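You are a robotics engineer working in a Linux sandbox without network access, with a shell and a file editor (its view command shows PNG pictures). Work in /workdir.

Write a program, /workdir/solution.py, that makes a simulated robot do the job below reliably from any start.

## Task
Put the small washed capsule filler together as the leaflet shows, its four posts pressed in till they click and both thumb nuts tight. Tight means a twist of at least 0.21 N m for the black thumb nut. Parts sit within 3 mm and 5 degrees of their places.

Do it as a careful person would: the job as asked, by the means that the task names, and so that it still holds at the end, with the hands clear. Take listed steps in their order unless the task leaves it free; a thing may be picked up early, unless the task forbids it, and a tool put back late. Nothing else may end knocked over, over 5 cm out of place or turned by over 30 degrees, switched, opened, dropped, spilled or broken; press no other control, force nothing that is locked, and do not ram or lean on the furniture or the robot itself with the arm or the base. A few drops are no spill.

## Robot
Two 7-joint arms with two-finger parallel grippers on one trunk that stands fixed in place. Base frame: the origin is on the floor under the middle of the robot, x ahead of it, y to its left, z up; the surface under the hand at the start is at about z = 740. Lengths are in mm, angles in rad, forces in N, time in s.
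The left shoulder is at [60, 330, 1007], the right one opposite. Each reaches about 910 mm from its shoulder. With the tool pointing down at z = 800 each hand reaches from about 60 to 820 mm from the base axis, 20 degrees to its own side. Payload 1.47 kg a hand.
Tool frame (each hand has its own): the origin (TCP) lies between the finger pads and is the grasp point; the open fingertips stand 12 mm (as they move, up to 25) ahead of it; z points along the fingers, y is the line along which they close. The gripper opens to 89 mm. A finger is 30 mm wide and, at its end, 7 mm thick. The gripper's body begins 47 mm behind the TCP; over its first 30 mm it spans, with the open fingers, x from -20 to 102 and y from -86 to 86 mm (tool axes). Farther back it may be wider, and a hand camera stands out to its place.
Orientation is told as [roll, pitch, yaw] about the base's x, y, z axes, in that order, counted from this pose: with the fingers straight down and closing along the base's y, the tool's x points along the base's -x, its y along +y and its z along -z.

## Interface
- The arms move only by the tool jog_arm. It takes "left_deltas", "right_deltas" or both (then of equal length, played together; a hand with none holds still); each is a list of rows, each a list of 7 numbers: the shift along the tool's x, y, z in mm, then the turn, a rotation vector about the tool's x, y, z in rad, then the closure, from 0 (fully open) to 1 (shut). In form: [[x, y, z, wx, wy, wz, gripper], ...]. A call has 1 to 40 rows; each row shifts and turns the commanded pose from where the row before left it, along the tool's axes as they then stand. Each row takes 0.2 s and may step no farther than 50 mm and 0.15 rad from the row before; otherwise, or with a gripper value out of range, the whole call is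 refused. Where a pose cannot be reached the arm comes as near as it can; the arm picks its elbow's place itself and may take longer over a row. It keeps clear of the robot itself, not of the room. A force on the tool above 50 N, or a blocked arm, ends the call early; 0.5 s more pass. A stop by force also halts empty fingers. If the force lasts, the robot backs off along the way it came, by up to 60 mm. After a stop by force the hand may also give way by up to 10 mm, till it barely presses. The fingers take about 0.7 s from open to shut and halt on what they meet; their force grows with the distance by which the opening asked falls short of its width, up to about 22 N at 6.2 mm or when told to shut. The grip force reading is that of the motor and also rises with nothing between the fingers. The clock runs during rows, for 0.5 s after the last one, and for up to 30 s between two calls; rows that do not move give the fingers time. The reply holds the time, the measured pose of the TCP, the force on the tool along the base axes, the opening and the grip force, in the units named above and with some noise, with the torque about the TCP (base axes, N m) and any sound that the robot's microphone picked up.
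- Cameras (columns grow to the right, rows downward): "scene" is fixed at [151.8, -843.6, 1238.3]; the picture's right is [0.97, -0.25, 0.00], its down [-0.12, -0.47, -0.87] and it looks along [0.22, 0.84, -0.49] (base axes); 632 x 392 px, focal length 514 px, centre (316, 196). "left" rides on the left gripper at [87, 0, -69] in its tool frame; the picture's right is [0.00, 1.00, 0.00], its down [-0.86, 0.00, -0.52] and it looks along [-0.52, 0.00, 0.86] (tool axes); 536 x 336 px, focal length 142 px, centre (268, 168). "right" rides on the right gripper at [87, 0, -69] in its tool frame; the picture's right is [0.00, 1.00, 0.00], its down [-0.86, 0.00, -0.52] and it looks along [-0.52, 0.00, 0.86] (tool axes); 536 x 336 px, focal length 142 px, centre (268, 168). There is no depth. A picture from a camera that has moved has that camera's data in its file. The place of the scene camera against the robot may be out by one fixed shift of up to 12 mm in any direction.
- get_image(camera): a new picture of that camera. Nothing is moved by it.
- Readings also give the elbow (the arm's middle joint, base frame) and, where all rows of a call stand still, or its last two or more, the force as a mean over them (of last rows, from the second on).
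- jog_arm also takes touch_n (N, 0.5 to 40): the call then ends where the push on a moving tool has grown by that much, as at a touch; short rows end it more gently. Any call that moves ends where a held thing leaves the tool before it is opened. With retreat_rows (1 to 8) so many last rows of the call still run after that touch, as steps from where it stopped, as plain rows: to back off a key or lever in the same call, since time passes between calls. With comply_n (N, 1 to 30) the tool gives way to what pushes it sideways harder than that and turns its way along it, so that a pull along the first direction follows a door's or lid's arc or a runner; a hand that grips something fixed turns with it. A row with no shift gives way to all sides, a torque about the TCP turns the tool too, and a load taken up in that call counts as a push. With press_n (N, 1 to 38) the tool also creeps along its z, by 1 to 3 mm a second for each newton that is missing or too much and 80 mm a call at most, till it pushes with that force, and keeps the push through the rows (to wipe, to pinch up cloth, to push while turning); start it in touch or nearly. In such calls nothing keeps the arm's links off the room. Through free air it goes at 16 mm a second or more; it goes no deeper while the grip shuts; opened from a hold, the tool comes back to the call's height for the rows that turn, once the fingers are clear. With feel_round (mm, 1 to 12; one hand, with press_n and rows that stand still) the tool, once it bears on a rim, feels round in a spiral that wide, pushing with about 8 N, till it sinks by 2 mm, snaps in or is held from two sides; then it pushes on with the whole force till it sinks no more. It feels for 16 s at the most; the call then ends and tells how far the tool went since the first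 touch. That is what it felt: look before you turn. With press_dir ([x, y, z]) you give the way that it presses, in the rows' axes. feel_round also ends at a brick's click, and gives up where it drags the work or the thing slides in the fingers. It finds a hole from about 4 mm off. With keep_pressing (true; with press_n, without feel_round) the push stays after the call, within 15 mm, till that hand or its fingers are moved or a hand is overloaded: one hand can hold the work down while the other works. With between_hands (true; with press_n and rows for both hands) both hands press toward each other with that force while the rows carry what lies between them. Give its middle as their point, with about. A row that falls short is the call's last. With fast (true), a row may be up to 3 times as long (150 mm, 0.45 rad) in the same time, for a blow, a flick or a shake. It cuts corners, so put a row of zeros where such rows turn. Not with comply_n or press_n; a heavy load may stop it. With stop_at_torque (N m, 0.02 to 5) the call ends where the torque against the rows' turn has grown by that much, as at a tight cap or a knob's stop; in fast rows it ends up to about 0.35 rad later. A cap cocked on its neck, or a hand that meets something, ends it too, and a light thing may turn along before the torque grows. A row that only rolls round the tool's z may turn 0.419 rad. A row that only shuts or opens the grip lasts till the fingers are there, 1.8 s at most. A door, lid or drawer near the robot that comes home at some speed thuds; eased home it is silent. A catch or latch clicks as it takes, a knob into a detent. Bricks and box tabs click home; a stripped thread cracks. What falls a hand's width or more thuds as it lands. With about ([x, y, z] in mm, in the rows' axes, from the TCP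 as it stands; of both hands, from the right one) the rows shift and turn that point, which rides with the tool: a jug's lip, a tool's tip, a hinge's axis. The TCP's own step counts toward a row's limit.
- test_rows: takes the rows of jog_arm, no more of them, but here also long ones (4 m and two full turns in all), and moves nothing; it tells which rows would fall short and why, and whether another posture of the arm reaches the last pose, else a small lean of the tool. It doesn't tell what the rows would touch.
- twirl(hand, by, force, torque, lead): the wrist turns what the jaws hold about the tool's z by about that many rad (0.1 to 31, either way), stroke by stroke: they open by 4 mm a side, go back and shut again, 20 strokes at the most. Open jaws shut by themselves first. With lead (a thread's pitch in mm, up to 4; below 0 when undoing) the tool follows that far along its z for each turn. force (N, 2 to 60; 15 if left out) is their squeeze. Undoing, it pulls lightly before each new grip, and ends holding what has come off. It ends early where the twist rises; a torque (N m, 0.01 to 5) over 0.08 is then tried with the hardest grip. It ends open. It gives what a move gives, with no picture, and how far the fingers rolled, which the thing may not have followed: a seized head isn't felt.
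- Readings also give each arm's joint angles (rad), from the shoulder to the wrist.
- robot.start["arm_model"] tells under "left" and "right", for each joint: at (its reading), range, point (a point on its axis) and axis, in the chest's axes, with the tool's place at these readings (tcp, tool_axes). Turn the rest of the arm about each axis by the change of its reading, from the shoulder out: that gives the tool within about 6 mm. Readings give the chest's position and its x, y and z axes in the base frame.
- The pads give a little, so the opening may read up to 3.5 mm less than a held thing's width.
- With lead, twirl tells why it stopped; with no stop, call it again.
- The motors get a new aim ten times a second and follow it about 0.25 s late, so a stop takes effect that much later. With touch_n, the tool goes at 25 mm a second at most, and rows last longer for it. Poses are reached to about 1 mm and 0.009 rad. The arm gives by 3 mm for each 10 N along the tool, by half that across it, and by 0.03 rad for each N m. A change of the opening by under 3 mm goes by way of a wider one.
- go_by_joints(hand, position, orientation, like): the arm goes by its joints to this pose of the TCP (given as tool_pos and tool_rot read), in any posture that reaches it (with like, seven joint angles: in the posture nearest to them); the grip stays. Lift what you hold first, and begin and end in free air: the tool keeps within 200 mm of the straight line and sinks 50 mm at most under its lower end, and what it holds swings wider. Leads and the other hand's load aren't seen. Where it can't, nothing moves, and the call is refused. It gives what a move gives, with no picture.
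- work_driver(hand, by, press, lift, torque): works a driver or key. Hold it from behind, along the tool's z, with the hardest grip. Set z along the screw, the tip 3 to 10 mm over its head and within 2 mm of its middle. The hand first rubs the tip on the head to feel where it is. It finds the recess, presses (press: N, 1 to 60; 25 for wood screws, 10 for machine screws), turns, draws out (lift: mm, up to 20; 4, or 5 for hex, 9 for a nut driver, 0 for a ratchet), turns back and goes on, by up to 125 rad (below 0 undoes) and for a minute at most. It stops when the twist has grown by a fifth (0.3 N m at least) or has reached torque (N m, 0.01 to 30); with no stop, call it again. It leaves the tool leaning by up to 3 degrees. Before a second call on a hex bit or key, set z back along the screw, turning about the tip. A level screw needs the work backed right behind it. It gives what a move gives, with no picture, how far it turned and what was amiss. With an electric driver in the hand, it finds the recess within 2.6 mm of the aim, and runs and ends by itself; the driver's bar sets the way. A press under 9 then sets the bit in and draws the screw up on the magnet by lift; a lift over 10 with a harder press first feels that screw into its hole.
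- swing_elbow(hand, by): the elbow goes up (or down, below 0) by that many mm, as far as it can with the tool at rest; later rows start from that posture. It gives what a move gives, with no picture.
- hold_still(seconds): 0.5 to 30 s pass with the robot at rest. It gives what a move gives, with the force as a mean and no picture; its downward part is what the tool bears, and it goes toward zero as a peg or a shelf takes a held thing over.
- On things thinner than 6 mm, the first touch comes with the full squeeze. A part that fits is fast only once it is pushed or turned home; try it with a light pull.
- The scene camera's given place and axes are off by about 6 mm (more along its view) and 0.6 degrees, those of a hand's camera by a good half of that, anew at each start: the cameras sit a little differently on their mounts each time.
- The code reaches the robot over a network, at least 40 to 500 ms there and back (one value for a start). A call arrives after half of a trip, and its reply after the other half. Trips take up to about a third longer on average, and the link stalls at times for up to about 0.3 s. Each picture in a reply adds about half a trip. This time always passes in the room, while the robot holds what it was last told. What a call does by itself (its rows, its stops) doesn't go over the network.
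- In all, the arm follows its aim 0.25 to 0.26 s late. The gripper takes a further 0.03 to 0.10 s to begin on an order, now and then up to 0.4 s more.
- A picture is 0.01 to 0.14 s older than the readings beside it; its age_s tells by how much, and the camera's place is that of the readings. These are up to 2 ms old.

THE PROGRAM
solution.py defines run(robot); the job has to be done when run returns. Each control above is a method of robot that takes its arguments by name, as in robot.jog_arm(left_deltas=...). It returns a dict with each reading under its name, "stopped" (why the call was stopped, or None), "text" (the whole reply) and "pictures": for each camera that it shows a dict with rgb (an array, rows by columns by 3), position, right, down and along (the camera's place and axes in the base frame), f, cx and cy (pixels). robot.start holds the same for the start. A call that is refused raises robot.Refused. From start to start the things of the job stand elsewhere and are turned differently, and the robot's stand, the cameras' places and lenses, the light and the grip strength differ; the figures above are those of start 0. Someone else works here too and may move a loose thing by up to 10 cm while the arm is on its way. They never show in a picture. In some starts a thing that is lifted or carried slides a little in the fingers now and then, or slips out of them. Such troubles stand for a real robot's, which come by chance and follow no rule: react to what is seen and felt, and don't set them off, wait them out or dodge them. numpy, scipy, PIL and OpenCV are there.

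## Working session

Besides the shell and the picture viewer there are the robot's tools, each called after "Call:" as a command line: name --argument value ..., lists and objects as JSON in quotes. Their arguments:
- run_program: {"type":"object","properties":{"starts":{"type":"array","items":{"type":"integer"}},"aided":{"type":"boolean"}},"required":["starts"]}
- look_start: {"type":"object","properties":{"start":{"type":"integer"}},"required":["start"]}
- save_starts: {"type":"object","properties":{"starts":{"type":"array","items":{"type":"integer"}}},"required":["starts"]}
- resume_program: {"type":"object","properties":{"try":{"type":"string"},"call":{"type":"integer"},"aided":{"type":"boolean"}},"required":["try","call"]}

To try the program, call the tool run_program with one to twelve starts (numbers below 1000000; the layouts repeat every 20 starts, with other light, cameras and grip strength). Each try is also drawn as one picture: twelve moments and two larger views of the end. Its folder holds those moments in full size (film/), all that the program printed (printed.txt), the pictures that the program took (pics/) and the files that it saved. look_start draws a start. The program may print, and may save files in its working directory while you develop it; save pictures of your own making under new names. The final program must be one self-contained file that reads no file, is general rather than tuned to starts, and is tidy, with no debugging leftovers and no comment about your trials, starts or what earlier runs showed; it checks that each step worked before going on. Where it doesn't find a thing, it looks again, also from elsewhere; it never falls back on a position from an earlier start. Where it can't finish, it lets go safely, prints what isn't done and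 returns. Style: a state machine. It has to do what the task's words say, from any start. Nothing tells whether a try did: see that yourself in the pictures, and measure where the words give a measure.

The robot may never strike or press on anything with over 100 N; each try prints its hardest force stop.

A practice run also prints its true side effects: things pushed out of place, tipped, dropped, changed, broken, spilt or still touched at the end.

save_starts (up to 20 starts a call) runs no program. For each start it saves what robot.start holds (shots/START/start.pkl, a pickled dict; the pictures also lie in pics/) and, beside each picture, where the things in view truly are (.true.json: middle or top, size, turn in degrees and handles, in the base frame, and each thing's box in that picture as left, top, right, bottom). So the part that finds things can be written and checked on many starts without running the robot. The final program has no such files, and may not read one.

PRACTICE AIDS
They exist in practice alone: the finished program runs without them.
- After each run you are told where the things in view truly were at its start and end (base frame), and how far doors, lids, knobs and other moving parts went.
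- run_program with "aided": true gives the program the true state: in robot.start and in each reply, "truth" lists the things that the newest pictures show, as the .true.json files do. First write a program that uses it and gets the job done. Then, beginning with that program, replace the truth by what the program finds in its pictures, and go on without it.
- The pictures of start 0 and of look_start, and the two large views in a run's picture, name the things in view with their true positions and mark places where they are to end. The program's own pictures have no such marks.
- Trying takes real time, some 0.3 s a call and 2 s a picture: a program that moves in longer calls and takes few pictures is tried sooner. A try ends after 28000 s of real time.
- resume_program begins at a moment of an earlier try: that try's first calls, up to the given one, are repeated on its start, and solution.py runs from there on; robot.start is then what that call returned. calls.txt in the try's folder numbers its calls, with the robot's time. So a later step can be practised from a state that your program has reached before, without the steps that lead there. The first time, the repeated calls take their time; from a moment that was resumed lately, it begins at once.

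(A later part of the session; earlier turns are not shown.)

```bash
cd /workdir; cat src/a_head.py src/b_solids.py src/c_parts.py
```

```text
"""Assembles the small capsule filler in the order of its leaflet.

Lengths are in mm, angles in rad, forces in N.  A pose is a 4x4 matrix.
"""
import enum
import functools
import itertools
from dataclasses import dataclass, field, replace

import cv2
import numpy as np
from scipy import ndimage
from scipy.optimize import least_squares
from scipy.spatial.transform import Rotation

PI = np.pi
UP = np.array([0.0, 0.0, 1.0])
HANDS = ("left", "right")


# ---------------------------------------------------------------- geometry

def frame(at=(0, 0, 0), turn=(0, 0, 0)):
    """The pose with this origin and this rotation vector (or arrays of them)."""
    at, turn = np.broadcast_arrays(np.asarray(at, float), np.asarray(turn, float))
    pose = np.zeros(at.shape[:-1] + (4, 4))
    pose[..., :3, :3] = Rotation.from_rotvec(turn.copy()).as_matrix()
    pose[..., :3, 3] = at
    pose[..., 3, 3] = 1
    return pose


def shift(x, y, z):
    return frame((x, y, z))


def about_x(angle):
    return frame(turn=(angle, 0, 0))


def about_y(angle):
    return frame(turn=(0, angle, 0))


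def about_z(angle):
    return frame(turn=(0, 0, angle))


def inv(pose):
    return np.linalg.inv(pose)


def turned(pose, vectors):
    return np.asarray(vectors, float) @ np.swapaxes(pose[..., :3, :3], -1, -2)


def placed(pose, points):
    origin = pose[:3, 3] if pose.ndim == 2 else pose[:, None, :3, 3]
    return turned(pose, points) + origin


def moved_to(pose, at):
    pose = pose.copy()
    pose[:3, 3] = at
    return pose


def raised(pose, by):
    return shift(0, 0, by) @ pose


def turn_of(pose):
    return Rotation.from_matrix(pose[..., :3, :3]).as_rotvec()


def norm(vectors):
    return np.linalg.norm(vectors, axis=-1)


def unit(vectors):
    return vectors / np.maximum(norm(vectors), 1e-9)[..., None]


def dot(a, b):
    return np.einsum("...i,...i->...", a, b)


def distance(a, b):
    return norm(a[:3, 3] - b[:3, 3])


def wrap(angle):
    return (angle + PI) % (2 * PI) - PI


def tilt(pose):
    """The angle between a pose's z and the vertical."""
    return np.arccos(np.clip(pose[2, 2], -1, 1))


def heading(pose):
    """The turn about the vertical that is left when a pose is stood upright."""
    return np.arctan2(pose[1, 0] - pose[0, 1], pose[0, 0] + pose[1, 1])


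def level_at(pose, z):
    return frame((*pose[:2, 3], z), (0, 0, heading(pose)))


def upright(pose):
    return level_at(pose, pose[2, 3])


DOWN = about_y(PI)


def pointing_down(at, yaw):
    """The tool's pose with the fingers straight down."""
    return frame(at, (0, 0, yaw)) @ DOWN


# ---------------------------------------------------------------- solids

@dataclass(frozen=True)
class Prism:
    """An upright prism with rounded corners, in the frame of its part."""
    x: float
    y: float
    half_x: float
    half_y: float
    low: float
    high: float
    radius: float = 0.0

    @property
    def is_round(self):
        return self.radius == self.half_x == self.half_y

    def outline(self, z, spacing):
        """Points of the outline at this height, and its direction at each."""
        if self.is_round:
            count = int(max(8, 2 * PI * self.radius / min(spacing, 4)))
            angle = np.arange(count) * 2 * PI / count
            out = np.stack([np.cos(angle), np.sin(angle), 0 * angle], 1)
            return self.radius * out + (self.x, self.y, z), np.cross(UP, out)
        points, ways = [], []
        for side in (-1, 1):
            for step in spaced(self.half_y - self.radius, spacing):
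                points.append((side * self.half_x, step, 0))
                ways.append((0, 1, 0))
            for step in spaced(self.half_x - self.radius, spacing):
                points.append((step, side * self.half_y, 0))
                ways.append((1, 0, 0))
        return np.array(points, float) + (self.x, self.y, z), np.array(ways, float)

    def flanks(self, eye, spacing):
        """Points of the upright lines along which an eye's rays graze a cylinder, or of a sharp prism's corners."""
        if self.is_round:
            toward = np.array([eye[0] - self.x, eye[1] - self.y, 0])
            lean, toward = min(self.radius / max(norm(toward), 1e-9), 1), unit(toward)
            feet = [self.radius * (lean * toward + side * np.sqrt(1 - lean ** 2) * np.cross(UP, toward))
                    for side in (-1, 1)]
        elif self.radius == 0:
            feet = [np.array([a * self.half_x, b * self.half_y, 0]) for a in (-1, 1) for b in (-1, 1)]
        else:
            feet = []
        heights = (self.low + self.high) / 2 + spaced((self.high - self.low) / 2, spacing)
        points = np.array([foot + (self.x, self.y, z) for foot in feet for z in heights]).reshape(-1, 3)
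        return points, np.tile(UP, (len(points), 1))

    def grid(self, spacing):
        """A lattice of points that fills the prism up to its faces, and which of them lie on one."""
        half = np.array([self.half_x, self.half_y, (self.high - self.low) / 2])
        axes = [np.linspace(-h, h, int(np.ceil(2 * h / spacing)) + 1) for h in half]
        points = np.stack(np.meshgrid(*axes), -1).reshape(-1, 3)
        outside = np.isclose(np.abs(points), half).any(1)
        if self.is_round:
            points[:, :2] *= np.minimum(1, self.radius / np.maximum(norm(points[:, :2]), 1e-9))[:, None]
        return points + (self.x, self.y, (self.low + self.high) / 2), outside


def spaced(half, spacing):
    count = int(max(1, round(2 * half / spacing)))
    return (np.arange(count) + 0.5) * 2 * half / count - half


def cylinder(x, y, radius, low, high):
    return Prism(x, y, radius, radius, low, high, radius)


def skin(prisms, spacing):
    return np.vstack([points[outside] for points, outside in (prism.grid(spacing) for prism in prisms)])


class Solids:
    """Prisms at their places in the room."""

    def __init__(self, items):
        self.items = list(items)
        prisms = [prism for prism, _ in self.items]
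        middles = [pose @ shift(p.x, p.y, (p.low + p.high) / 2) for p, pose in self.items]
        self.into = inv(np.array(middles).reshape(-1, 4, 4))
        self.half = np.array([(p.half_x, p.half_y, (p.high - p.low) / 2) for p in prisms]).reshape(-1, 1, 3)
        self.radius = np.array([p.radius for p in prisms]).reshape(-1, 1)
        self.round = np.array([p.is_round for p in prisms], bool).reshape(-1, 1)

    def gaps(self, points, steep=1.0):
        """Distances from each prism to each point, below zero inside; those along its axis count steep-fold."""
        beyond = np.abs(placed(self.into, points)) - self.half
        flat = beyond[..., :2] + self.radius[..., None]
        aside = norm(np.maximum(flat, 0)) + np.minimum(flat.max(-1), 0) - self.radius
        above = beyond[..., 2] * steep
        return np.hypot(np.maximum(aside, 0), np.maximum(above, 0)) + np.minimum(np.maximum(aside, above), 0)

    def near(self, point, reach):
        return Solids(itertools.compress(self.items, self.gaps([point])[:, 0] < reach))

    def first_hits(self, origins, ends, shrink=0.0):
        """At which share of its length each line first meets a prism; infinite where it meets none."""
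        start = placed(self.into, np.atleast_2d(origins))
        way = placed(self.into, ends) - start + 1e-9
        half = self.half - shrink
        one, other = (-half - start) / way, (half - start) / way
        enter, leave = np.minimum(one, other).max(-1), np.maximum(one, other).min(-1)
        a, b = dot(way[..., :2], way[..., :2]), dot(start[..., :2], way[..., :2])
        square = b * b - a * (dot(start[..., :2], start[..., :2]) - half[..., 0] ** 2)
        root = np.sqrt(np.maximum(square, 0))
        enter = np.where(self.round, np.maximum(enter, (-b - root) / a), enter)
        leave = np.where(self.round, np.minimum(leave, (-b + root) / a), leave)
        return np.where((enter < leave) & (enter > 0), enter, np.inf).min(0, initial=np.inf)

    def hide(self, eye, points):
        return self.first_hits(eye, points, shrink=0.3) < 1

    def heights(self, points):
        """The height of the uppermost surface at each point's x and y."""
        sky = np.asarray(points, float) * (1, 1, 0) + (0, 0, 2000)
        return 2000 - 2000 * np.minimum(self.first_hits(sky, sky * (1, 1, 0)), 1)


# ---------------------------------------------------------------- the gripper

OPEN = 89.0


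def tip_depth(width):
    """How far the fingertips stand ahead of the TCP at this opening."""
    return np.sqrt(55 ** 2 - (35.5 - (OPEN - width) / 2) ** 2) - 30


def finger_prisms(width):
    tip = tip_depth(width)
    steps = [(0, 7, 0, 10), (0, 13, 10, 40), (0, 25, 36, 52), (6, 38, 48, 64), (18, 52, 59, 90)]
    return [Prism(0, side * (width + inner + outer) / 2, 15, (outer - inner) / 2, tip - far, tip - close)
            for inner, outer, close, far in steps for side in (-1, 1)]


PALM = [Prism(0, 0, 30, 54, -70, -47), Prism(0, 0, 37, 54, -130, -70), Prism(-44, 0, 14, 18, -122, -80)]
CAMERA_BOX = [Prism(93.5, 0, 18.5, 14, -105, -65), Prism(60, 0, 25, 8, -130, -92)]
WRIST = [cylinder(0, 0, 62, -260, -130)]
BODY_SKIN = np.vstack([skin(PALM + CAMERA_BOX, 9), skin(WRIST, 25)])


@functools.lru_cache(maxsize=64)
def gripper_skin(width):
    fingers = finger_prisms(width)
    return np.vstack([skin(fingers[:4], 4), skin(fingers[4:], 8), BODY_SKIN])


# ---------------------------------------------------------------- the parts

FLIP = about_x(PI)
ON_ITS_SIDE = about_y(PI / 2)


@dataclass(eq=False)
class Shape:
    """A kind of thing.  Its frame lies in the middle of its underside, with y along its longer side."""
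    name: str
    colour: str
    prisms: list
    holes: list = field(default_factory=list)
    studs: list = field(default_factory=list)
    turns: int = 2
    reversible: bool = False
    rests: tuple = (np.eye(4),)
    spacing: float = 7.0
    faint: float = 0.6
    repeats: tuple = ()

    def __post_init__(self):
        rims = [prism.outline(z, self.spacing) for prism in self.prisms + self.holes for z in (prism.low, prism.high)]
        rims += [prism.outline(prism.high, self.spacing) for prism in self.studs]
        self.rims, self.rim_ways = (np.vstack(column) for column in zip(*rims))
        self.height = max(prism.high for prism in self.prisms + self.studs)
        self.middle = np.array([0, 0, self.height / 2])
        self.size = norm(self.rims - self.middle).max()
        self.skin = skin(self.prisms + self.studs, max(4, self.size / 15))
        self.skin = self.material_among(self.skin)
        cloud = np.random.default_rng(0).uniform(self.skin.min(0), self.skin.max(0), (2000, 3))
        self.bulk = self.material_among(cloud)[:60]
        cloud = np.random.default_rng(0).uniform(self.skin.min(0) - 7, self.skin.max(0) + 7, (2000, 3))
        away = Solids(self.at(np.eye(4))).gaps(cloud).min(0)
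        self.halo = cloud[(away > 3.5) & (away < 7)][:150]

    def material_among(self, points):
        inside = Solids(self.at(np.eye(4))).gaps(points).min(0) < 0.01
        hollow = Solids((hole, np.eye(4)) for hole in self.holes).gaps(points).min(0, initial=1) < 0.01
        return points[inside & ~hollow]

    def at(self, pose):
        return [(prism, pose) for prism in self.prisms + self.studs]

    def contour(self, eye):
        """All edges that might show to an eye at this place in the shape's frame."""
        lines = [(self.rims, self.rim_ways)] + [prism.flanks(eye, 0.6 * self.spacing) for prism in self.prisms]
        return tuple(np.vstack(column) for column in zip(*lines))

    def surround(self, eye):
        """Points that such an eye sees just beside the shape."""
        grown = Solids(self.at(np.eye(4))).first_hits(eye, self.halo, shrink=-2.5)
        return self.halo[np.isinf(grown)]

    def symmetries(self):
        turns = [about_z(2 * PI * k / self.turns) for k in range(self.turns)]
        flipped = [turn @ shift(0, 0, self.height) @ FLIP for turn in turns]
        return turns + flipped if self.reversible else turns


POST_SPOTS = [(x, y) for y in (-70, 70) for x in (18, -18)]
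STUD_SPOTS = [(0, -112), (0, 112)]
CAPSULE_SPOTS = [(13 * i, 13 * (j - 3.5)) for i in (-1, 0, 1) for j in range(8)]
BASE_TOP = 17.7
STUD_TOP = 70.0
TENON = 11.5
THREAD_PITCH = 1.25


def bores(spots, radius, high):
    return [cylinder(x, y, radius, 0, high) for x, y in spots]


def plate(name, colour, half_length, thickness, holes, **more):
    """A plate's holes repeat, so it looks much the same when shifted by their pitch."""
    repeats = tuple(shift(13 * i, 13 * j, 0) for i, j in [(-1, 0), (1, 0), (0, -1), (0, 1), (0, -2), (0, 2)])
    return Shape(name, colour, [Prism(0, 0, 29, half_length, 0, thickness, 6)],
                 holes + bores(POST_SPOTS, 5.3, thickness), repeats=repeats, **more)


ROUND = dict(turns=24, rests=(np.eye(4), ON_ITS_SIDE))
BASE = Shape("base", "green",
             [Prism(-9, 0, 49, 130, 0, BASE_TOP, 6), Prism(-47, 0, 6, 40, BASE_TOP, 27.5)]
             + [cylinder(x, y, 3.75, BASE_TOP, STUD_TOP) for x, y in STUD_SPOTS],
             bores(POST_SPOTS, 4.1, BASE_TOP) + [Prism(-47, 0, 2.4, 36.1, BASE_TOP, 27.5)], turns=1)
POST = Shape("post", "steel", [cylinder(0, 0, 4, 0, TENON), cylinder(0, 0, 5, TENON, 79)],
             studs=[cylinder(0, 0, 2.2, 79, 87)], faint=0.35, **ROUND)
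EJECTOR = plate("ejector plate", "black", 82, 5, [], studs=[cylinder(x, y, 2.5, 5, 17) for x, y in CAPSULE_SPOTS])
SPRING = Shape("spring", "coil", [cylinder(0, 0, 7.5, 0, 20)], bores([(0, 0)], 5.7, 20), reversible=True,
               faint=0.75, **ROUND)
LONG_PLATE = plate("long plate", "green", 126, 12, bores(CAPSULE_SPOTS, 3.9, 12) + bores(STUD_SPOTS, 4.3, 12))
WASHER = Shape("washer", "steel", [cylinder(0, 0, 8, 0, 1.6)], bores([(0, 0)], 4.2, 1.6), turns=24, faint=0.5)
NUT = Shape("thumb nut", "black", [cylinder(0, 0, 13.7, 0, 16)], bores([(0, 0)], 4, 16), reversible=True,
            faint=0.85, **ROUND)
MIDDLE_PLATE = plate("middle plate", "orange", 82, 8, bores(CAPSULE_SPOTS, 4.05, 8))
CAPPING_PLATE = plate("capping plate", "green", 82, 10, bores(CAPSULE_SPOTS, 4.05, 10))
GUARD_FRAME = plate("guard frame", "cream", 82, 12, [Prism(0, 0, 21.7, 55.6, 0, 12)])
CARD = Shape("scraper card", "none", [Prism(0, 0, 1.2, 35, 0, 42), Prism(0, 0, 4, 35, 42, 53.5)], spacing=5,
             faint=0.25)
TAMPER = Shape("tamper", "blue", [Prism(0, 0, 20, 54, 8, 13, 3), Prism(0, 0, 6, 29, 13, 36, 2)],
               studs=[Prism(0, 0, 15.5, 48, 0, 8)], spacing=5)

BOARD_TOP = 12.0
BOARD = Shape("board", "none",
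              [Prism(0, 0, 160, 315, 0, BOARD_TOP), Prism(-40, -225, 15, 76, BOARD_TOP, 34),
               Prism(140, 0, 10, 30, BOARD_TOP, 23)]
              + [Prism(x, y + side * 30, 28, 4, BOARD_TOP, 24) for side in (-1, 1)
                 for x, y in [(-115, -225), (-110, 225), (-8, 225), (95, 225)]],
              studs=[cylinder(12, y, 4.5, BOARD_TOP, 21) for y in (-165, -205, -245, -285)]
              + [cylinder(62, y, 3, BOARD_TOP, top) for y, top in ((-165, 24), (-205, 24), (-243, 18), (-289, 18))],
              turns=1, spacing=12)
LEAFLET = Shape("leaflet", "cream", [Prism(1, 0, 1, 210, 0, 297)], turns=1, spacing=20)
TABLE = Prism(0, 0, 3000, 3000, -60, 0)

# Where the board's racks keep the parts, and where the leaflet is propped up behind it: where to look first.
RACKED = [(BASE, shift(60, 0, 12)), (LONG_PLATE, shift(-100, 0, 24)), (MIDDLE_PLATE, shift(-110, 225, 24)),
          (CAPPING_PLATE, shift(-8, 225, 24)), (EJECTOR, shift(95, 225, 24)), (GUARD_FRAME, shift(-115, -225, 24)),
          (TAMPER, shift(125, -225, 12)), (CARD, shift(140, 0, 12))] \
    + [(POST, shift(-40, y, 12)) for y in (-165, -205, -245, -285)] \
    + [(WASHER, shift(62, y, 20)) for y in (-165, -205)]
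KIT = Shape("kit", "green", [replace(shape.prisms[0], x=shape.prisms[0].x + pose[0, 3], y=pose[1, 3], low=pose[2, 3],
                                     high=pose[2, 3] + shape.prisms[0].high) for shape, pose in RACKED[:4]], turns=1)
PROPPED = shift(225, 10, 6) @ about_y(PI / 6)
```

```bash
cd /workdir; cat src/d_vision.py src/e_search.py
```

```text
# ---------------------------------------------------------------- pictures

def ramp(values, low, high):
    return np.clip((values - low) / (high - low), 0, 1)


def blurred(image, sigma):
    return cv2.GaussianBlur(image, (0, 0), sigma)


def sampled(image, pixels, how=cv2.INTER_LINEAR):
    """An image's values at a two-dimensional array of pixel positions; zero outside it."""
    return cv2.remap(image, pixels.astype(np.float32), None, how)


def edge_field(image, sigma):
    """Per pixel, the doubled angle of the colour gradient as a vector: long on thin clear edges, short on shading."""
    gx, gy = (cv2.Sobel(image, -1, *order) / 8 for order in ((1, 0), (0, 1)))
    xx, xy, yy = dot(gx, gx), dot(gx, gy), dot(gy, gy)
    vectors = np.stack([xx - yy, 2 * xy], -1) / (xx + yy + 10 ** 2)[..., None]
    return 1.4 * (blurred(vectors, sigma) - blurred(vectors, 2 * sigma + 3))


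def doubled(normals):
    x, y = normals[..., 0], normals[..., 1]
    return np.stack([x * x - y * y, 2 * x * y], -1)


def camera_pose(picture):
    axes = np.stack([picture["right"], picture["down"], picture["along"]], 1)
    return frame(picture["position"], Rotation.from_matrix(axes).as_rotvec())


class View:
    """A picture, the pose of its camera, and the prisms of the hand that stand in its way."""

    def __init__(self, picture, pose, blinds=()):
        self.image = blurred(picture["rgb"].astype(np.float32), 0.6)
        self.focal = picture["f"]
        self.centre = np.array([picture["cx"], picture["cy"]]) - 0.5
        self.pose = pose
        self.blinds = list(blinds)
        self.cache = {}

    @property
    def eye(self):
        return self.pose[:3, 3]

    def project(self, points, pose=None):
        pose = self.pose if pose is None else pose
        local = (points - pose[:3, 3]) @ pose[:3, :3]
        return local[..., :2] / np.maximum(local[..., 2:], 1e-3) * self.focal + self.centre

    def project_edges(self, points, ways):
        """The pixels of edge points, and the normals of their edges in the picture."""
        pixels = self.project(points)
        along = unit(self.project(points + 0.3 * ways) - pixels)
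        return pixels, along[..., ::-1] * (1, -1)

    def frames(self, pixels, border=3):
        return ((pixels > border) & (pixels < np.array(self.image.shape[1::-1]) - 1 - border)).all(-1)

    def unblocked(self):
        """Per pixel, 1 where the view is neither cut off by the picture's rim nor by the hand."""
        if "unblocked" not in self.cache:
            mask = np.pad(np.ones(np.array(self.image.shape[:2]) - 2, np.float32), 1)
            for prism, pose in self.blinds:
                corners = np.clip(self.project(placed(pose, prism.grid(1e3)[0])), -5e3, 5e3)
                cv2.fillConvexPoly(mask, cv2.convexHull(corners.astype(np.int32)), 0)
            self.cache["unblocked"] = cv2.erode(mask, np.ones((7, 7)))
        return self.cache["unblocked"]

    def edges(self, sigma):
        if sigma not in self.cache:
            self.cache[sigma] = edge_field(self.image, sigma)
        return self.cache[sigma]

    def likeness(self, colour):
        """Per pixel, from 0 to 1, how much it looks like this material."""
        if colour not in self.cache:
            self.cache[colour] = blurred(self.material(colour).astype(np.float32), 1.0)
        return self.cache[colour]

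    def material(self, colour):
        red, green, blue = np.moveaxis(self.image + 8, -1, 0)
        bright = np.maximum(np.maximum(red, green), blue)
        dull = np.minimum(np.minimum(red, green), blue)
        usual = np.median(bright[:len(bright) // 2 + 30])
        grey = ramp(dull / bright, 0.5, 0.7)
        if colour == "green":
            return ramp(1 - np.maximum(red, blue) / green, 0.05, 0.25)
        if colour == "orange":
            return ramp(1 - blue / red, 0.62, 0.75) * ramp(red / usual, 0.6, 0.9)
        if colour == "blue":
            return ramp(1 - red / blue, 0.45, 0.6) * ramp(1 - green / blue, 0.2, 0.35)
        if colour == "black":
            return ramp(bright / usual, 0.75, 0.5) * grey
        if colour == "cream":
            return ramp(dull / usual, 0.75, 1.0) * grey
        if colour == "none":
            return np.zeros_like(red)
        ground = cv2.medianBlur(np.clip(self.image, 0, 255).astype(np.uint8), 45)
        stands_out = ramp(norm(self.image - ground) / usual, 0.05, 0.25) * grey
        if colour == "steel":
            return 0.5 * stands_out
        glitter = np.sqrt(np.maximum(cv2.cornerMinEigenVal(dull / usual, 5), 0))
        return (stands_out + 2 * ramp(glitter, 0.008, 0.05) * blurred(grey, 1.0)) / 3

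    def edge_near(self, pixels, normals, reach):
        """Along each normal: the way to the nearest clear edge, in pixels, and from 0 to 1 how clear it is."""
        steps = np.arange(-reach - 1, reach + 1.01, 0.25)
        profile = sampled(self.image, pixels[:, None] + steps[:, None] * normals[:, None], cv2.INTER_CUBIC)
        slope, steps = norm(profile[:, 4:] - profile[:, :-4]), steps[2:-2]
        before, here, after = slope[:, :-2], slope[:, 1:-1], slope[:, 2:]
        peaks = np.where((here >= before) & (here >= after), here, 0)
        best = np.argmax(peaks * np.exp(-0.5 * (steps[1:-1] / (0.7 * reach)) ** 2), 1)
        a, b, c, peak = (values[np.arange(len(best)), best] for values in (before, here, after, peaks))
        way = steps[1:-1][best] + 0.125 * np.clip((a - c) / (a - 2 * b + c - 1e-6), -2, 2)
        return way, ramp(peak, 3, 25)


# ---------------------------------------------------------------- fitting shapes to pictures

def nudged(pose, shape, steps, axes):
    """A pose shifted and turned about the shape's middle by six numbers each, given along these axes."""
    pivot = moved_to(axes, placed(pose, shape.middle))
    return pivot @ frame(steps[..., :3], steps[..., 3:]) @ inv(pivot) @ pose


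@dataclass
class Sight:
    """What one view can see of a shape, in the shape's frame."""
    view: View
    points: np.ndarray
    ways: np.ndarray
    bulk: np.ndarray
    halo: np.ndarray


def sights_of(shape, pose, views, others):
    """For each view that sees the shape at about this pose, the edges and the material that nothing hides."""
    sights = []
    for view in views:
        eye = placed(inv(pose), view.eye)
        points, ways = shape.contour(eye)
        room = others + view.blinds
        at, inner = placed(pose, points), placed(pose, shape.bulk)
        seen = view.frames(view.project(at)) & ~Solids(room + shape.at(pose)).hide(view.eye, at)
        bare = view.frames(view.project(inner)) & ~Solids(room).hide(view.eye, inner)
        if seen.sum() >= 8 and bare.any():
            sights.append(Sight(view, points[seen], ways[seen], shape.bulk[bare], shape.surround(eye)))
    return sights


def agreement(shape, poses, sights, sigma, most=90):
    """How well the pictures bear out each pose: by the edges' directions, and by the material's look."""
    edges, looks, weights = [], [], []
    for sight in sights:
        some = np.linspace(0, len(sight.points) - 1, min(most, len(sight.points))).astype(int)
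        pixels, normals = sight.view.project_edges(placed(poses, sight.points[some]), turned(poses, sight.ways[some]))
        edges.append(dot(sampled(sight.view.edges(sigma), pixels), doubled(normals)).mean(1))
        inside, beside = (sampled(sight.view.likeness(shape.colour), sight.view.project(placed(poses, cloud))).mean(1)
                          for cloud in (sight.bulk, sight.halo))
        looks.append(inside - beside)
        weights.append(len(sight.points) / norm(sight.view.eye - poses[0, :3, 3]))
    return np.average(edges, 0, weights), np.average(looks, 0, weights)


def home_in(shape, pose, views, others, spread, axes=np.eye(4), crowd=500):
    """The pose within about this spread that the pictures bear out best, by a shrinking random search."""
    rng = np.random.default_rng(0)
    spread = np.asarray(spread, float)
    mean, cov = np.zeros(6), np.diag(spread ** 2)
    for round_, sigma in enumerate((2.5, 2.5, 2.5, 1.4, 1.4, 1.4, 0.7, 0.7, 0.7)):
        if round_ % 3 == 0:
            sights = sights_of(shape, nudged(pose, shape, mean, axes), views, others)
            if not sights:
                return pose
        steps = rng.multivariate_normal(mean, cov, crowd * (4 if round_ == 0 else 1), check_valid="ignore")
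        edges, looks = agreement(shape, nudged(pose, shape, steps, axes), sights, sigma)
        merit = edges + looks - 0.003 * ((steps / spread) ** 2).sum(1)
        best = steps[np.argsort(-merit)[:crowd // 20]]
        mean, cov = best[:len(best) // 2].mean(0), 1.3 * np.cov(best.T) + 0.05 * cov
    return nudged(pose, shape, mean, axes)


def measure_edges(sight, pose, reach):
    """Where the picture shows each of the sight's edge points: pixel, normal and weight."""
    pixels, normals = sight.view.project_edges(placed(pose, sight.points), turned(pose, sight.ways))
    way, clear = sight.view.edge_near(pixels, normals, reach)
    return pixels + way[:, None] * normals, normals, clear


def sharpen(shape, pose, views, others, spread, axes=np.eye(4)):
    """The pose that lays the shape's edges on those of the pictures to a fraction of a pixel."""
    steps = np.zeros(6)
    for reach in (2.5, 1.5, 1.5):
        now = nudged(pose, shape, steps, axes)
        sights = sights_of(shape, now, views, others)
        found = [measure_edges(sight, now, reach) for sight in sights]

        def misfit(trial):
            there = nudged(pose, shape, trial, axes)
            errors = [weight * dot(sight.view.project(placed(there, sight.points)) - pixels, normals)
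                      for sight, (pixels, normals, weight) in zip(sights, found)]
            return np.concatenate([softened(error) for error in errors] + [trial / spread])

        steps = least_squares(misfit, steps, x_scale=spread, max_nfev=12).x
    return nudged(pose, shape, steps, axes)


def softened(errors):
    """Pixel errors rescaled so that least squares minds the large ones little."""
    return np.sign(errors) * np.sqrt(np.log1p((errors / 0.5) ** 2))


def evidence(shape, pose, views, others):
    """How well the edges and the material's look bear a pose out; both zero where nothing sees it."""
    sights = sights_of(shape, pose, views, others)
    if not sights:
        return 0.0, 0.0
    edges, looks = agreement(shape, pose[None], sights, 0.7, most=1000)
    return edges[0], looks[0]


def fit_mount(shape, pose, views, tools, mount):
    """The camera's pose on the tool with which all views of a level shape at a known height agree, and its pose."""
    seen = []
    for view in views:
        rough = home_in(shape, pose, [view], [], (8, 8, 6, 0.02, 0.02, 0.03), crowd=1500)
        fine = sharpen(shape, rough, [view], [], np.array((3, 3, 3, 0.02, 0.02, 0.02)))
        seen += [(sight, tools[views.index(view)], measure_edges(sight, fine, 1.5))
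                 for sight in sights_of(shape, fine, [view], [])]

    def unpack(trial):
        return mount @ frame(trial[:3], trial[3:6]), nudged(pose, shape, trial[6:], np.eye(4))

    def errors(trial):
        camera, there = unpack(trial)
        return np.concatenate([weight * dot(sight.view.project(placed(there, sight.points), tool @ camera) - pixels,
                                            normals) for sight, tool, (pixels, normals, weight) in seen])

    scale = np.array([8, 8, 8, 0.02, 0.02, 0.02, 30, 30, 0.02, 0.002, 0.002, 0.1])
    steps = least_squares(lambda trial: np.append(errors(trial), trial / scale), np.zeros(12), x_scale=scale,
                          loss="soft_l1").x
    steps = least_squares(lambda trial: np.append(softened(errors(trial)), trial / scale), steps, x_scale=scale).x
    return unpack(steps)


# ---------------------------------------------------------------- searching the table

class PlanView:
    """Several views laid over one another on a level plane, where only what lies in that plane stays sharp."""

    def __init__(self, views, centre, half, cell, z, colour):
        axes = [middle + np.arange(-reach, reach, cell) for middle, reach in zip(centre, half)]
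        self.points = np.stack(np.meshgrid(*axes, [z], indexing="ij"), -1)[:, :, 0]
        self.cell = cell
        total, weights = 0.0, 1e-12
        for view in views:
            pixels = view.project(self.points)
            weight = sampled(view.unblocked(), pixels) * (view.eye[2] - z) / norm(self.points - view.eye) ** 4
            edges = edge_field(sampled(view.image, pixels), 0.7)
            layers = np.dstack([edges, sampled(view.likeness(colour), pixels)])
            total, weights = total + layers * weight[..., None], weights + weight
        self.layers = (total / weights[..., None]).astype(np.float32)

    def match(self, points, ways, bulk, halo):
        """For each cell, the agreement of these edges, this material and its surround when laid around it."""
        reach = int(np.abs(np.vstack([points, bulk, halo])[:, :2]).max() / self.cell) + 2
        pattern = np.zeros((2 * reach + 1, 2 * reach + 1, 3), np.float32)
        for where, layers, values in ((points, slice(0, 2), doubled(ways[:, :2] * (1, -1)) / len(points)),
                                      (bulk, slice(2, 3), 1 / len(bulk)), (halo, slice(2, 3), -1 / len(halo))):
            rows, columns = (np.round(where[:, :2] / self.cell).astype(int) + reach).T
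            np.add.at(pattern[..., layers], (rows, columns), values)
        return sum(cv2.filter2D(self.layers[..., k], -1, pattern[..., k], borderType=cv2.BORDER_CONSTANT)
                   for k in range(3))


def at_rest(shape, rest):
    """The shape in this attitude, its middle over the origin and its lowest point at height zero."""
    middle = placed(rest, shape.middle)
    return shift(-middle[0], -middle[1], -placed(rest, shape.skin)[:, 2].min()) @ rest


def seen_from_above(shape, pose):
    """The height of most edges that show from above; and those edges, the material and its surround."""
    eye = np.array([0, 0, 1e4])
    points, ways = shape.contour(placed(inv(pose), eye))
    halo = placed(pose, shape.surround(placed(inv(pose), eye)))
    points, ways = placed(pose, points), turned(pose, ways)
    seen = ~Solids(shape.at(pose)).hide(eye, points) & (np.abs(ways[:, 2]) < 0.5)
    level = np.median(points[seen, 2])
    seen &= np.abs(points[:, 2] - level) < max(5, 0.7 * level * (tilt(pose) > 1))
    return level, (points[seen], unit(ways[seen] * (1, 1, 0)), placed(pose, shape.bulk), halo)


def likely_poses(shape, rest, views, centre, half, floors, cell=2.0):
    """The poses in this attitude, on floors of these heights, at which the views look like the shape; best first."""
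    pose = at_rest(shape, rest)
    level, pattern = seen_from_above(shape, pose)
    yaws = np.linspace(0, 2 * PI, 2 * int(np.clip(shape.size / cell, 8, 48)), endpoint=False)
    if shape.turns > 2 and tilt(rest) == 0:
        yaws = yaws[:1]
    elif shape.turns == 2 or shape.reversible:
        yaws = yaws[:len(yaws) // 2]
    found = []
    for floor in floors:
        plan = PlanView(views, centre, half, cell, floor + level, shape.colour)
        merits = np.array([plan.match(*(turned(about_z(yaw), some) for some in pattern)) for yaw in yaws])
        merit, best = merits.max(0), merits.argmax(0)
        peaks = (merit == ndimage.maximum_filter(merit, int(14 / cell))) & (merit > 0.15)
        found += zip(merit[peaks], plan.points[peaks] - level * UP, yaws[best[peaks]])
    return (frame(at, yaw * UP) @ pose for _, at, yaw in sorted(found, key=lambda entry: -entry[0]))
```

```bash
cd /workdir; cat src/f_bench.py src/g_arm.py
```

```text
# ---------------------------------------------------------------- what is known of the bench

@dataclass(eq=False)
class Thing:
    """A thing at its pose; merit tells how well the pictures bore that pose out."""
    shape: Shape
    pose: np.ndarray
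    merit: float = 0.0
    racked: bool = False

    @property
    def middle(self):
        return placed(self.pose, self.shape.middle)

    @property
    def prisms(self):
        return self.shape.at(self.pose)


def merit_of(thing):
    return thing.merit


# How far a pose may be off, in x, y, z and in the turns about them.
RACK_PLAY = np.array([1.5, 1.5, 0.7, 0.004, 0.004, 0.02])
LEVEL = np.array([3, 3, 0.7, 0.004, 0.004, 0.2])
LEANING = np.array([4, 4, 4, 0.2, 0.2, 0.08])
TOPPLED = np.array([4, 4, 4, 0.5, 0.5, 0.3])


def appraised(shape, pose, views, others):
    return Thing(shape, pose, sum(evidence(shape, pose, views, others)))


def examine(shape, pose, views, others, spread, axes=np.eye(4)):
    """The thing as the views show it, near this pose."""
    views = sorted(views, key=lambda view: norm(view.eye - pose[:3, 3]))[:5]
    rough = max((appraised(shape, trial, views, others)
                 for trial in (pose, home_in(shape, pose, views, others, spread, axes))), key=merit_of)
    for _ in range(2):
        rough = max([rough] + [appraised(shape, rough.pose @ step, views, others) for step in shape.repeats],
                    key=merit_of)
    if shape is SPRING and tilt(rough.pose) > 0.3:
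        return rough
    pose = sharpen(shape, rough.pose, views, others, np.minimum(spread, (2, 2, 2, 0.1, 0.1, 0.1)), axes)
    fine = appraised(shape, pose, views, others)
    return fine if fine.merit > rough.merit - 0.05 else rough


def squared_up(thing):
    """A round thing's pose, spun about its axis so that its x is horizontal-ahead or, when it lies, uppermost."""
    if thing.shape.turns <= 2:
        return thing.pose
    wanted = (UP if 0.3 < tilt(thing.pose) < PI - 0.3 else np.array([1.0, 0, 0])) @ thing.pose[:3, :3]
    return thing.pose @ about_z(np.arctan2(wanted[1], wanted[0]))


class Room:
    """What a hand has to keep clear of: as solids, and as a skyline that is widened all round."""
    CELL, HALF = 4.0, 700.0

    def __init__(self, things, table):
        self.solids = Solids([item for thing in things for item in thing.prisms] + [(TABLE, table)])
        self.corner = table[:2, 3] - self.HALF
        points = np.vstack([placed(thing.pose, thing.shape.skin) for thing in things])
        tops = np.full((int(2 * self.HALF / self.CELL),) * 2, table[2, 3] + BOARD_TOP + SPRING.height, np.float32)
        np.maximum.at(tops, self.cells(points), points[:, 2])
        self.tops = cv2.dilate(tops, cv2.getStructuringElement(cv2.MORPH_ELLIPSE, (9, 9)))

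    def cells(self, points):
        cells = np.clip((points[..., :2] - self.corner) / self.CELL, 0, 2 * self.HALF / self.CELL - 1).astype(int)
        return cells[..., 0], cells[..., 1]

    def overlap(self, points):
        """How far each point lies under the skyline."""
        return self.tops[self.cells(points)] - points[..., 2]

    def over(self, pose, cloud, margin):
        """The pose, raised if need be so that these points of it are this far over the skyline."""
        return raised(pose, max(0, self.overlap(placed(pose, cloud)).max() + margin))

    def clearance(self, points):
        """The least gap between the points and the solids; heights are known better, and count fourfold."""
        return self.solids.gaps(points[self.overlap(points) > -8], steep=4).min(initial=8.0)


class Bench:
    """The table with the drying board, the leaflet and all parts whose places are known."""

    def __init__(self, board_pose):
        self.board = Thing(BOARD, board_pose)
        self.leaflet = Thing(LEAFLET, board_pose @ PROPPED)
        self.parts = [Thing(shape, board_pose @ pose) for shape, pose in RACKED]

    @property
    def board_top(self):
        return self.board.pose[2, 3] + BOARD_TOP

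    @property
    def ground(self):
        return [self.board.pose[2, 3], self.board_top]

    def prisms(self, *without):
        things = [thing for thing in [self.board, self.leaflet] + self.parts if thing not in without]
        return [item for thing in things for item in thing.prisms] + [(TABLE, self.board.pose)]

    def room(self, *without):
        things = [thing for thing in [self.board, self.leaflet] + self.parts if thing not in without]
        return Room(things, self.board.pose)

    def floors(self, centre, half):
        """The heights of the broad level surfaces around a spot."""
        axes = [np.linspace(middle - reach, middle + reach, 25) for middle, reach in zip(centre, half)]
        spots = np.stack(np.meshgrid(*axes, [0]), -1).reshape(-1, 3)
        levels, counts = np.unique(np.round(Solids(self.prisms(self.leaflet)).heights(spots)), return_counts=True)
        floors = []
        for level in levels[np.argsort(-counts)][:np.sum(counts >= 6)]:
            if all(abs(level - floor) > 3 for floor in floors):
                floors.append(level)
        return floors

    def of_shape(self, shape):
        return [part for part in self.parts if part.shape is shape]

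    def take_stock(self, views):
        """Fits the board and the leaflet, and notes which parts are in their racks."""
        pose = home_in(KIT, self.board.pose, views, [], (5, 5, 0.01, 0.001, 0.001, 0.02))
        pose = sharpen(KIT, pose, views, [], RACK_PLAY * (1, 1, 0.02, 0.1, 0.1, 1))
        self.board.pose = level_at(pose, self.board.pose[2, 3])
        self.parts = [Thing(shape, self.board.pose @ pose, racked=True) for shape, pose in RACKED]
        others = self.prisms(self.leaflet)
        pose = home_in(LEAFLET, self.leaflet.pose, views, others, (30, 35, 0.5, 0.003, 0.003, 0.14), crowd=1200)
        self.leaflet.pose = sharpen(LEAFLET, pose, views, others, np.array((5, 5, 0.5, 0.003, 0.01, 0.03)))
        for part in list(self.parts):
            if not self.in_its_rack(part, views):
                self.parts.remove(part)

    def in_its_rack(self, part, views):
        seen = examine(part.shape, part.pose, views, self.prisms(part), RACK_PLAY)
        part.merit = seen.merit
        return seen.merit > 0.8 * part.shape.faint and norm(seen.middle - part.middle) < 3

    def rested(self, shape, pose):
        """The pose made level and set on the highest thing under it."""
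        pose = moved_to(upright(pose), placed(pose, shape.middle) - shape.middle)
        under = Solids(self.prisms(self.leaflet)).near(pose[:3, 3], shape.size + 30)
        return level_at(pose, under.heights(placed(pose, shape.bulk)).max())

    def confirm(self, part, views):
        """Fits a part afresh to close views, in whichever way it lies; strikes it off if they do not show it.

        Bright steel and the thin card hardly show in their racks: there the fingers have to tell."""
        shape = part.shape
        if part.racked and (self.in_its_rack(part, views) or shape.faint <= 0.5):
            return True
        self.parts.remove(part)
        others, part.racked = self.prisms(), False
        if not views:
            return False
        fits = [examine(shape, part.pose, views, others, LEVEL if shape.turns > 2 else LEANING)]
        if shape.turns > 2:
            fits += self.search(shape, views, part.middle, (20, 20), self.floors(part.middle, (12, 12)), 1)
            toppled = examine(shape, max(fits, key=merit_of).pose, views, others, TOPPLED)
            if shape is NUT and self.could_lie(shape, toppled.pose):
                fits.append(replace(toppled, merit=toppled.merit - 0.08))
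        else:
            level = examine(shape, self.rested(shape, fits[0].pose), views, others, LEVEL)
            fits.append(replace(level, merit=level.merit + 0.04))
        best = max(fits, key=merit_of)
        if best.merit < shape.faint:
            return False
        part.pose, part.merit = best.pose, best.merit
        self.parts.append(part)
        return True

    def could_lie(self, shape, pose):
        """Whether something bears the shape at this pose, and nothing else is in its place or on top of it."""
        thing = Thing(shape, pose)
        near = Solids(self.prisms()).near(thing.middle, shape.size + 5)
        outside = placed(pose, shape.skin)
        borne = near.gaps(outside).min(initial=np.inf) < 4
        buried = near.heights([thing.middle])[0] > outside[:, 2].max() + 4
        sunk = np.mean(near.gaps(placed(pose, shape.bulk)).min(0, initial=0) < -1) > (0.06 if shape.size < 30 else 0.2)
        taken = any(norm(part.middle - thing.middle) < 0.6 * min(shape.size, part.shape.size) + 3
                    for part in self.parts)
        return borne and not (buried or sunk or taken)

    def search(self, shape, views, centre, half, floors, count):
        """Up to so many things that look like the shape and are not known yet, the likeliest first."""
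        found, others = [], self.prisms()
        for rest in shape.rests:
            poses = (pose for pose in likely_poses(shape, rest, views, centre, half, floors)
                     if self.could_lie(shape, pose))
            for pose in itertools.islice(poses, 2 * count + 2):
                found.append(examine(shape, pose, views, others, LEVEL if shape.size < 30 else LEANING))
        distinct = []
        for thing in sorted(found, key=merit_of, reverse=True):
            if self.could_lie(shape, thing.pose) and all(norm(thing.middle - d.middle) > shape.size for d in distinct):
                distinct.append(thing)
        return distinct[:count]


# ---------------------------------------------------------------- the arms

class Mishap(Exception):
    """Something went otherwise than planned; the job goes on from a fresh look."""


class Dropped(Mishap):
    """The held part has left the fingers."""


class Arm:
    """One arm with its gripper and its camera.  A held part is its load, posed in the tool's frame."""

    def __init__(self, robot, name):
        self.robot, self.name = robot, name
        self.side = 1 if name == "left" else -1
        self.shoulder = np.array([60.0, 330.0 * self.side, 1007.0])
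        self.home = pointing_down((330, 480 * self.side, 1020), 0.9 * self.side)
        self.closure = 0.0
        self.load = None
        self.note(robot.start)
        self.mount = inv(self.pose) @ camera_pose(robot.start["pictures"][name])

    def note(self, reply):
        turn = Rotation.from_euler("xyz", reply[f"{self.name}_tool_rot"]).as_rotvec()
        self.pose = frame(reply[f"{self.name}_tool_pos"], turn) @ DOWN
        self.width = reply[f"{self.name}_grip_width"]
        self.roll = reply[f"{self.name}_joint angles"][6]
        self.stopped = reply["stopped"] or ""
        self.heard = str(reply.get("heard") or "")

    @property
    def load_pose(self):
        return self.pose @ self.load.pose

    # -- what the arm can reach

    def outward(self, pose):
        """The horizontal way from the shoulder to the wrist."""
        return (pose[:3, 3] - 230 * pose[:3, 2] - self.shoulder)[:2]

    def bearing(self, pose):
        return np.arctan2(*self.outward(pose)[::-1])

    def winding(self, pose):
        """About how far the last joint stands from its lower stop at a pose."""
        return (self.side * (heading(pose @ DOWN) - self.bearing(pose)) + 0.2) % (2 * PI) - 0.2

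    def strain(self, pose):
        """Zero for a pose well within reach, up to about 1 at its limits, infinite beyond them."""
        reach, winding = norm(self.outward(pose)), self.winding(pose)
        if not (215 < reach < 716 and 0.1 < winding < 5.8):
            return np.inf
        return ramp(reach, 650, 716) + ramp(reach, 280, 215) + 0.5 * ramp(abs(winding - 2.95), 2.5, 2.85)

    def route(self, waypoints, step, turn_step=0.14):
        """Poses in straight lines through the waypoints, turning the way round that the wrist allows."""
        poses = [self.pose]
        winding = self.roll + PI + wrap(self.winding(self.pose) - self.roll - PI)
        for end in waypoints:
            start = poses[-1]
            yaws = [heading(pose @ DOWN) for pose in (start, end)]
            leans = [turn_of(about_z(-yaw) @ pose @ DOWN) for yaw, pose in zip(yaws, (start, end))]
            turn = wrap(yaws[1] - yaws[0])
            winding += self.side * (turn - wrap(self.bearing(end) - self.bearing(start)))
            laps = int(winding < -0.4) - int(winding > 6.3) if abs(turn) > 0.2 else 0
            turn, winding = turn + self.side * 2 * PI * laps, winding + 2 * PI * laps
            count = int(np.ceil(max(distance(start, end) / step, (abs(turn) + norm(leans[1] - leans[0])) / turn_step)))
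            for share in np.arange(1, count + 1) / max(count, 1):
                at = start[:3, 3] + share * (end[:3, 3] - start[:3, 3])
                lean = leans[0] + share * (leans[1] - leans[0])
                poses.append(frame(at, (yaws[0] + share * turn) * UP) @ frame(turn=lean) @ DOWN)
        return np.array(poses)

    def rows(self, poses):
        steps = inv(poses[:-1]) @ poses[1:]
        return [[*map(float, step[:3, 3]), *map(float, turn_of(step)), self.closure] for step in steps]

    def reaches(self, *waypoints):
        try:
            reply = self.robot.test_rows(**{f"{self.name}_deltas": self.rows(self.route(waypoints, 200, 0.7))})
        except self.robot.Refused:
            return False
        return "every row is in reach" in reply

    # -- moving

    def jog(self, rows, **guards):
        """Plays rows, and tells whether they ran to their end."""
        for first in range(0, len(rows), 40):
            self.note(self.robot.jog_arm(**{f"{self.name}_deltas": rows[first:first + 40]}, **guards))
            if self.load and self.width < 3:
                raise Dropped(f"the {self.load.shape.name} left the fingers")
            if self.stopped:
                return False
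        return True

    def move(self, *waypoints, step=40):
        if not self.jog(self.rows(self.route(waypoints, step))):
            self.wait()
            raise Mishap(f"the {self.name} arm was stopped: {self.stopped}")

    def probe(self, target, touch, step=2):
        """Moves slowly toward a pose, and tells whether it touched something on the way."""
        return not self.jog(self.rows(self.route([target], step)), touch_n=touch)

    def wait(self, rows=3, **guards):
        return self.jog([[0, 0, 0, 0, 0, 0, self.closure]] * rows, **guards)

    def press_down(self, force, rows=5, **guards):
        self.wait(rows, press_n=force, press_dir=[float(value) for value in -self.pose[2, :3]], **guards)

    def settle(self, target, point=(0, 0, 0), within=0.5):
        """Nudges the tool until this point of it stands where it would at the target pose."""
        for gain in (1, 0.9, 0.7, 0.7, 0.6, 0.6):
            error, turn = placed(target, point) - placed(self.pose, point), turn_of(inv(self.pose) @ target)
            if norm(error * (1, 1, 0.5)) <= within and norm(turn) < 0.012:
                return
            swung = self.pose @ shift(*point) @ frame(turn=gain * turn * (norm(turn) > 0.006)) @ inv(shift(*point))
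            self.move(shift(*gain * error) @ swung, step=5)
        if norm(placed(target, point) - placed(self.pose, point)) > 3:
            raise Mishap(f"the {self.name} arm does not get to its pose")

    def travel(self, target, room, opening=None):
        """Goes up as far as the skyline asks, across, and down to the target."""
        if opening is not None:
            self.closure = closure_for(opening)
        cloud = np.vstack([self.cloud(self.width), self.cloud(opening or self.width)])[::3]
        poses = self.route([target], 12, 0.1)
        cruise = (poses[:, 2, 3] + room.overlap(placed(poses, cloud)).max(1)).max() + 12
        if (room.overlap(placed(poses, cloud)) < -12).all():
            return self.move(target)
        start, end = (raised(pose, max(0, cruise - pose[2, 3])) for pose in (self.pose, target))
        if end[2, 3] - target[2, 3] > 5 and distance(start, end) > 60:
            self.move(start, end)
            return self.move(end, target, step=15)
        return self.move(start, end, target, step=40 if distance(start, end) > 60 else 15)

    def unwind(self):
        """From free air to its home, in the posture that leaves the joints the most room: the elbow straight up."""
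        like = [-self.side * self.bearing(self.home), -0.6, 0, 2.4, 0, 1.3, self.winding(self.home) - PI]
        self.note(self.robot.go_by_joints(hand=self.name, position=self.home[:3, 3].tolist(),
                                          orientation=[0, 0, float(heading(self.home @ DOWN))],
                                          like=[float(angle) for angle in like]))

    def cloud(self, opening):
        """Points all over the gripper and its load, in the tool's frame."""
        load = [np.repeat(placed(self.load.pose, self.load.shape.skin), 3, 0)] if self.load else []
        return np.vstack([gripper_skin(round(opening))] + load)

    # -- turning a nut

    def roll_by(self, angle, lead=0.0, **guards):
        """Rolls about the fingers, following a thread of this pitch; tells whether nothing stopped it."""
        count = int(np.ceil(abs(angle) / 0.82))
        rolling = [[0, 0, 0, 0, 0, float(angle / count / 2), self.closure]] * count if count else []
        sinking = [[0, 0, float(lead * angle / (2 * PI)), 0, 0, 0, self.closure]] if lead else []
        return self.jog(rolling + sinking + rolling, **guards)

    def spin(self, angle, opening):
        """Runs the nut between the fingers down by this angle, stroke by stroke; tells how far that sinks it."""
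        axis, done = self.pose[:3, 3].copy(), 0.0
        while done < angle - 0.3:
            self.roll_by(self.side * self.roll - 2.5)
            sunk = axis - THREAD_PITCH * done / (2 * PI) * UP
            self.settle(pointing_down(sunk, heading(self.pose @ DOWN)), (0, 0, 20), within=0.6)
            self.shut()
            before = self.roll
            free = self.roll_by(min(5.0, angle - done), THREAD_PITCH, stop_at_torque=0.12)
            done += abs(self.roll - before)
            self.open_to(opening)
            if not free:
                break
        return THREAD_PITCH * done / (2 * PI)

    def tighten(self, torque):
        """Turns the nut between the fingers until it resists with this torque; tells how far that was."""
        rolled = 0.0
        for _ in range(3):
            reply = self.robot.twirl(hand=self.name, by=12, torque=torque, lead=THREAD_PITCH)
            self.note(reply)
            self.closure = closure_for(self.width)
            rolled += float(reply.get("fingers rolled") or 0)
            if "torque asked for" in self.stopped:
                return rolled
        raise Mishap("a thumb nut does not get tight")

    # -- the fingers and the camera

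    def open_to(self, width):
        self.load, self.closure = None, closure_for(width)
        self.wait(2)

    def shut(self):
        self.closure = 1.0
        self.wait(2)

    def view(self, picture):
        blinds = [(prism, self.pose) for prism in finger_prisms(self.width) + PALM]
        return View(picture, self.pose @ self.mount, blinds)

    def look(self):
        return self.view(self.robot.get_image(camera=self.name)["pictures"][self.name])

    def viewpoint(self, eye, attitude, room):
        """The tool's pose in this attitude with the camera at this place, or as much higher as the skyline asks."""
        return room.over(moved_to(attitude, eye - turned(attitude, self.mount[:3, 3])), self.cloud(self.width), 16)


def closure_for(width):
    return float(np.clip(1 - width / OPEN, 0, 1))
```

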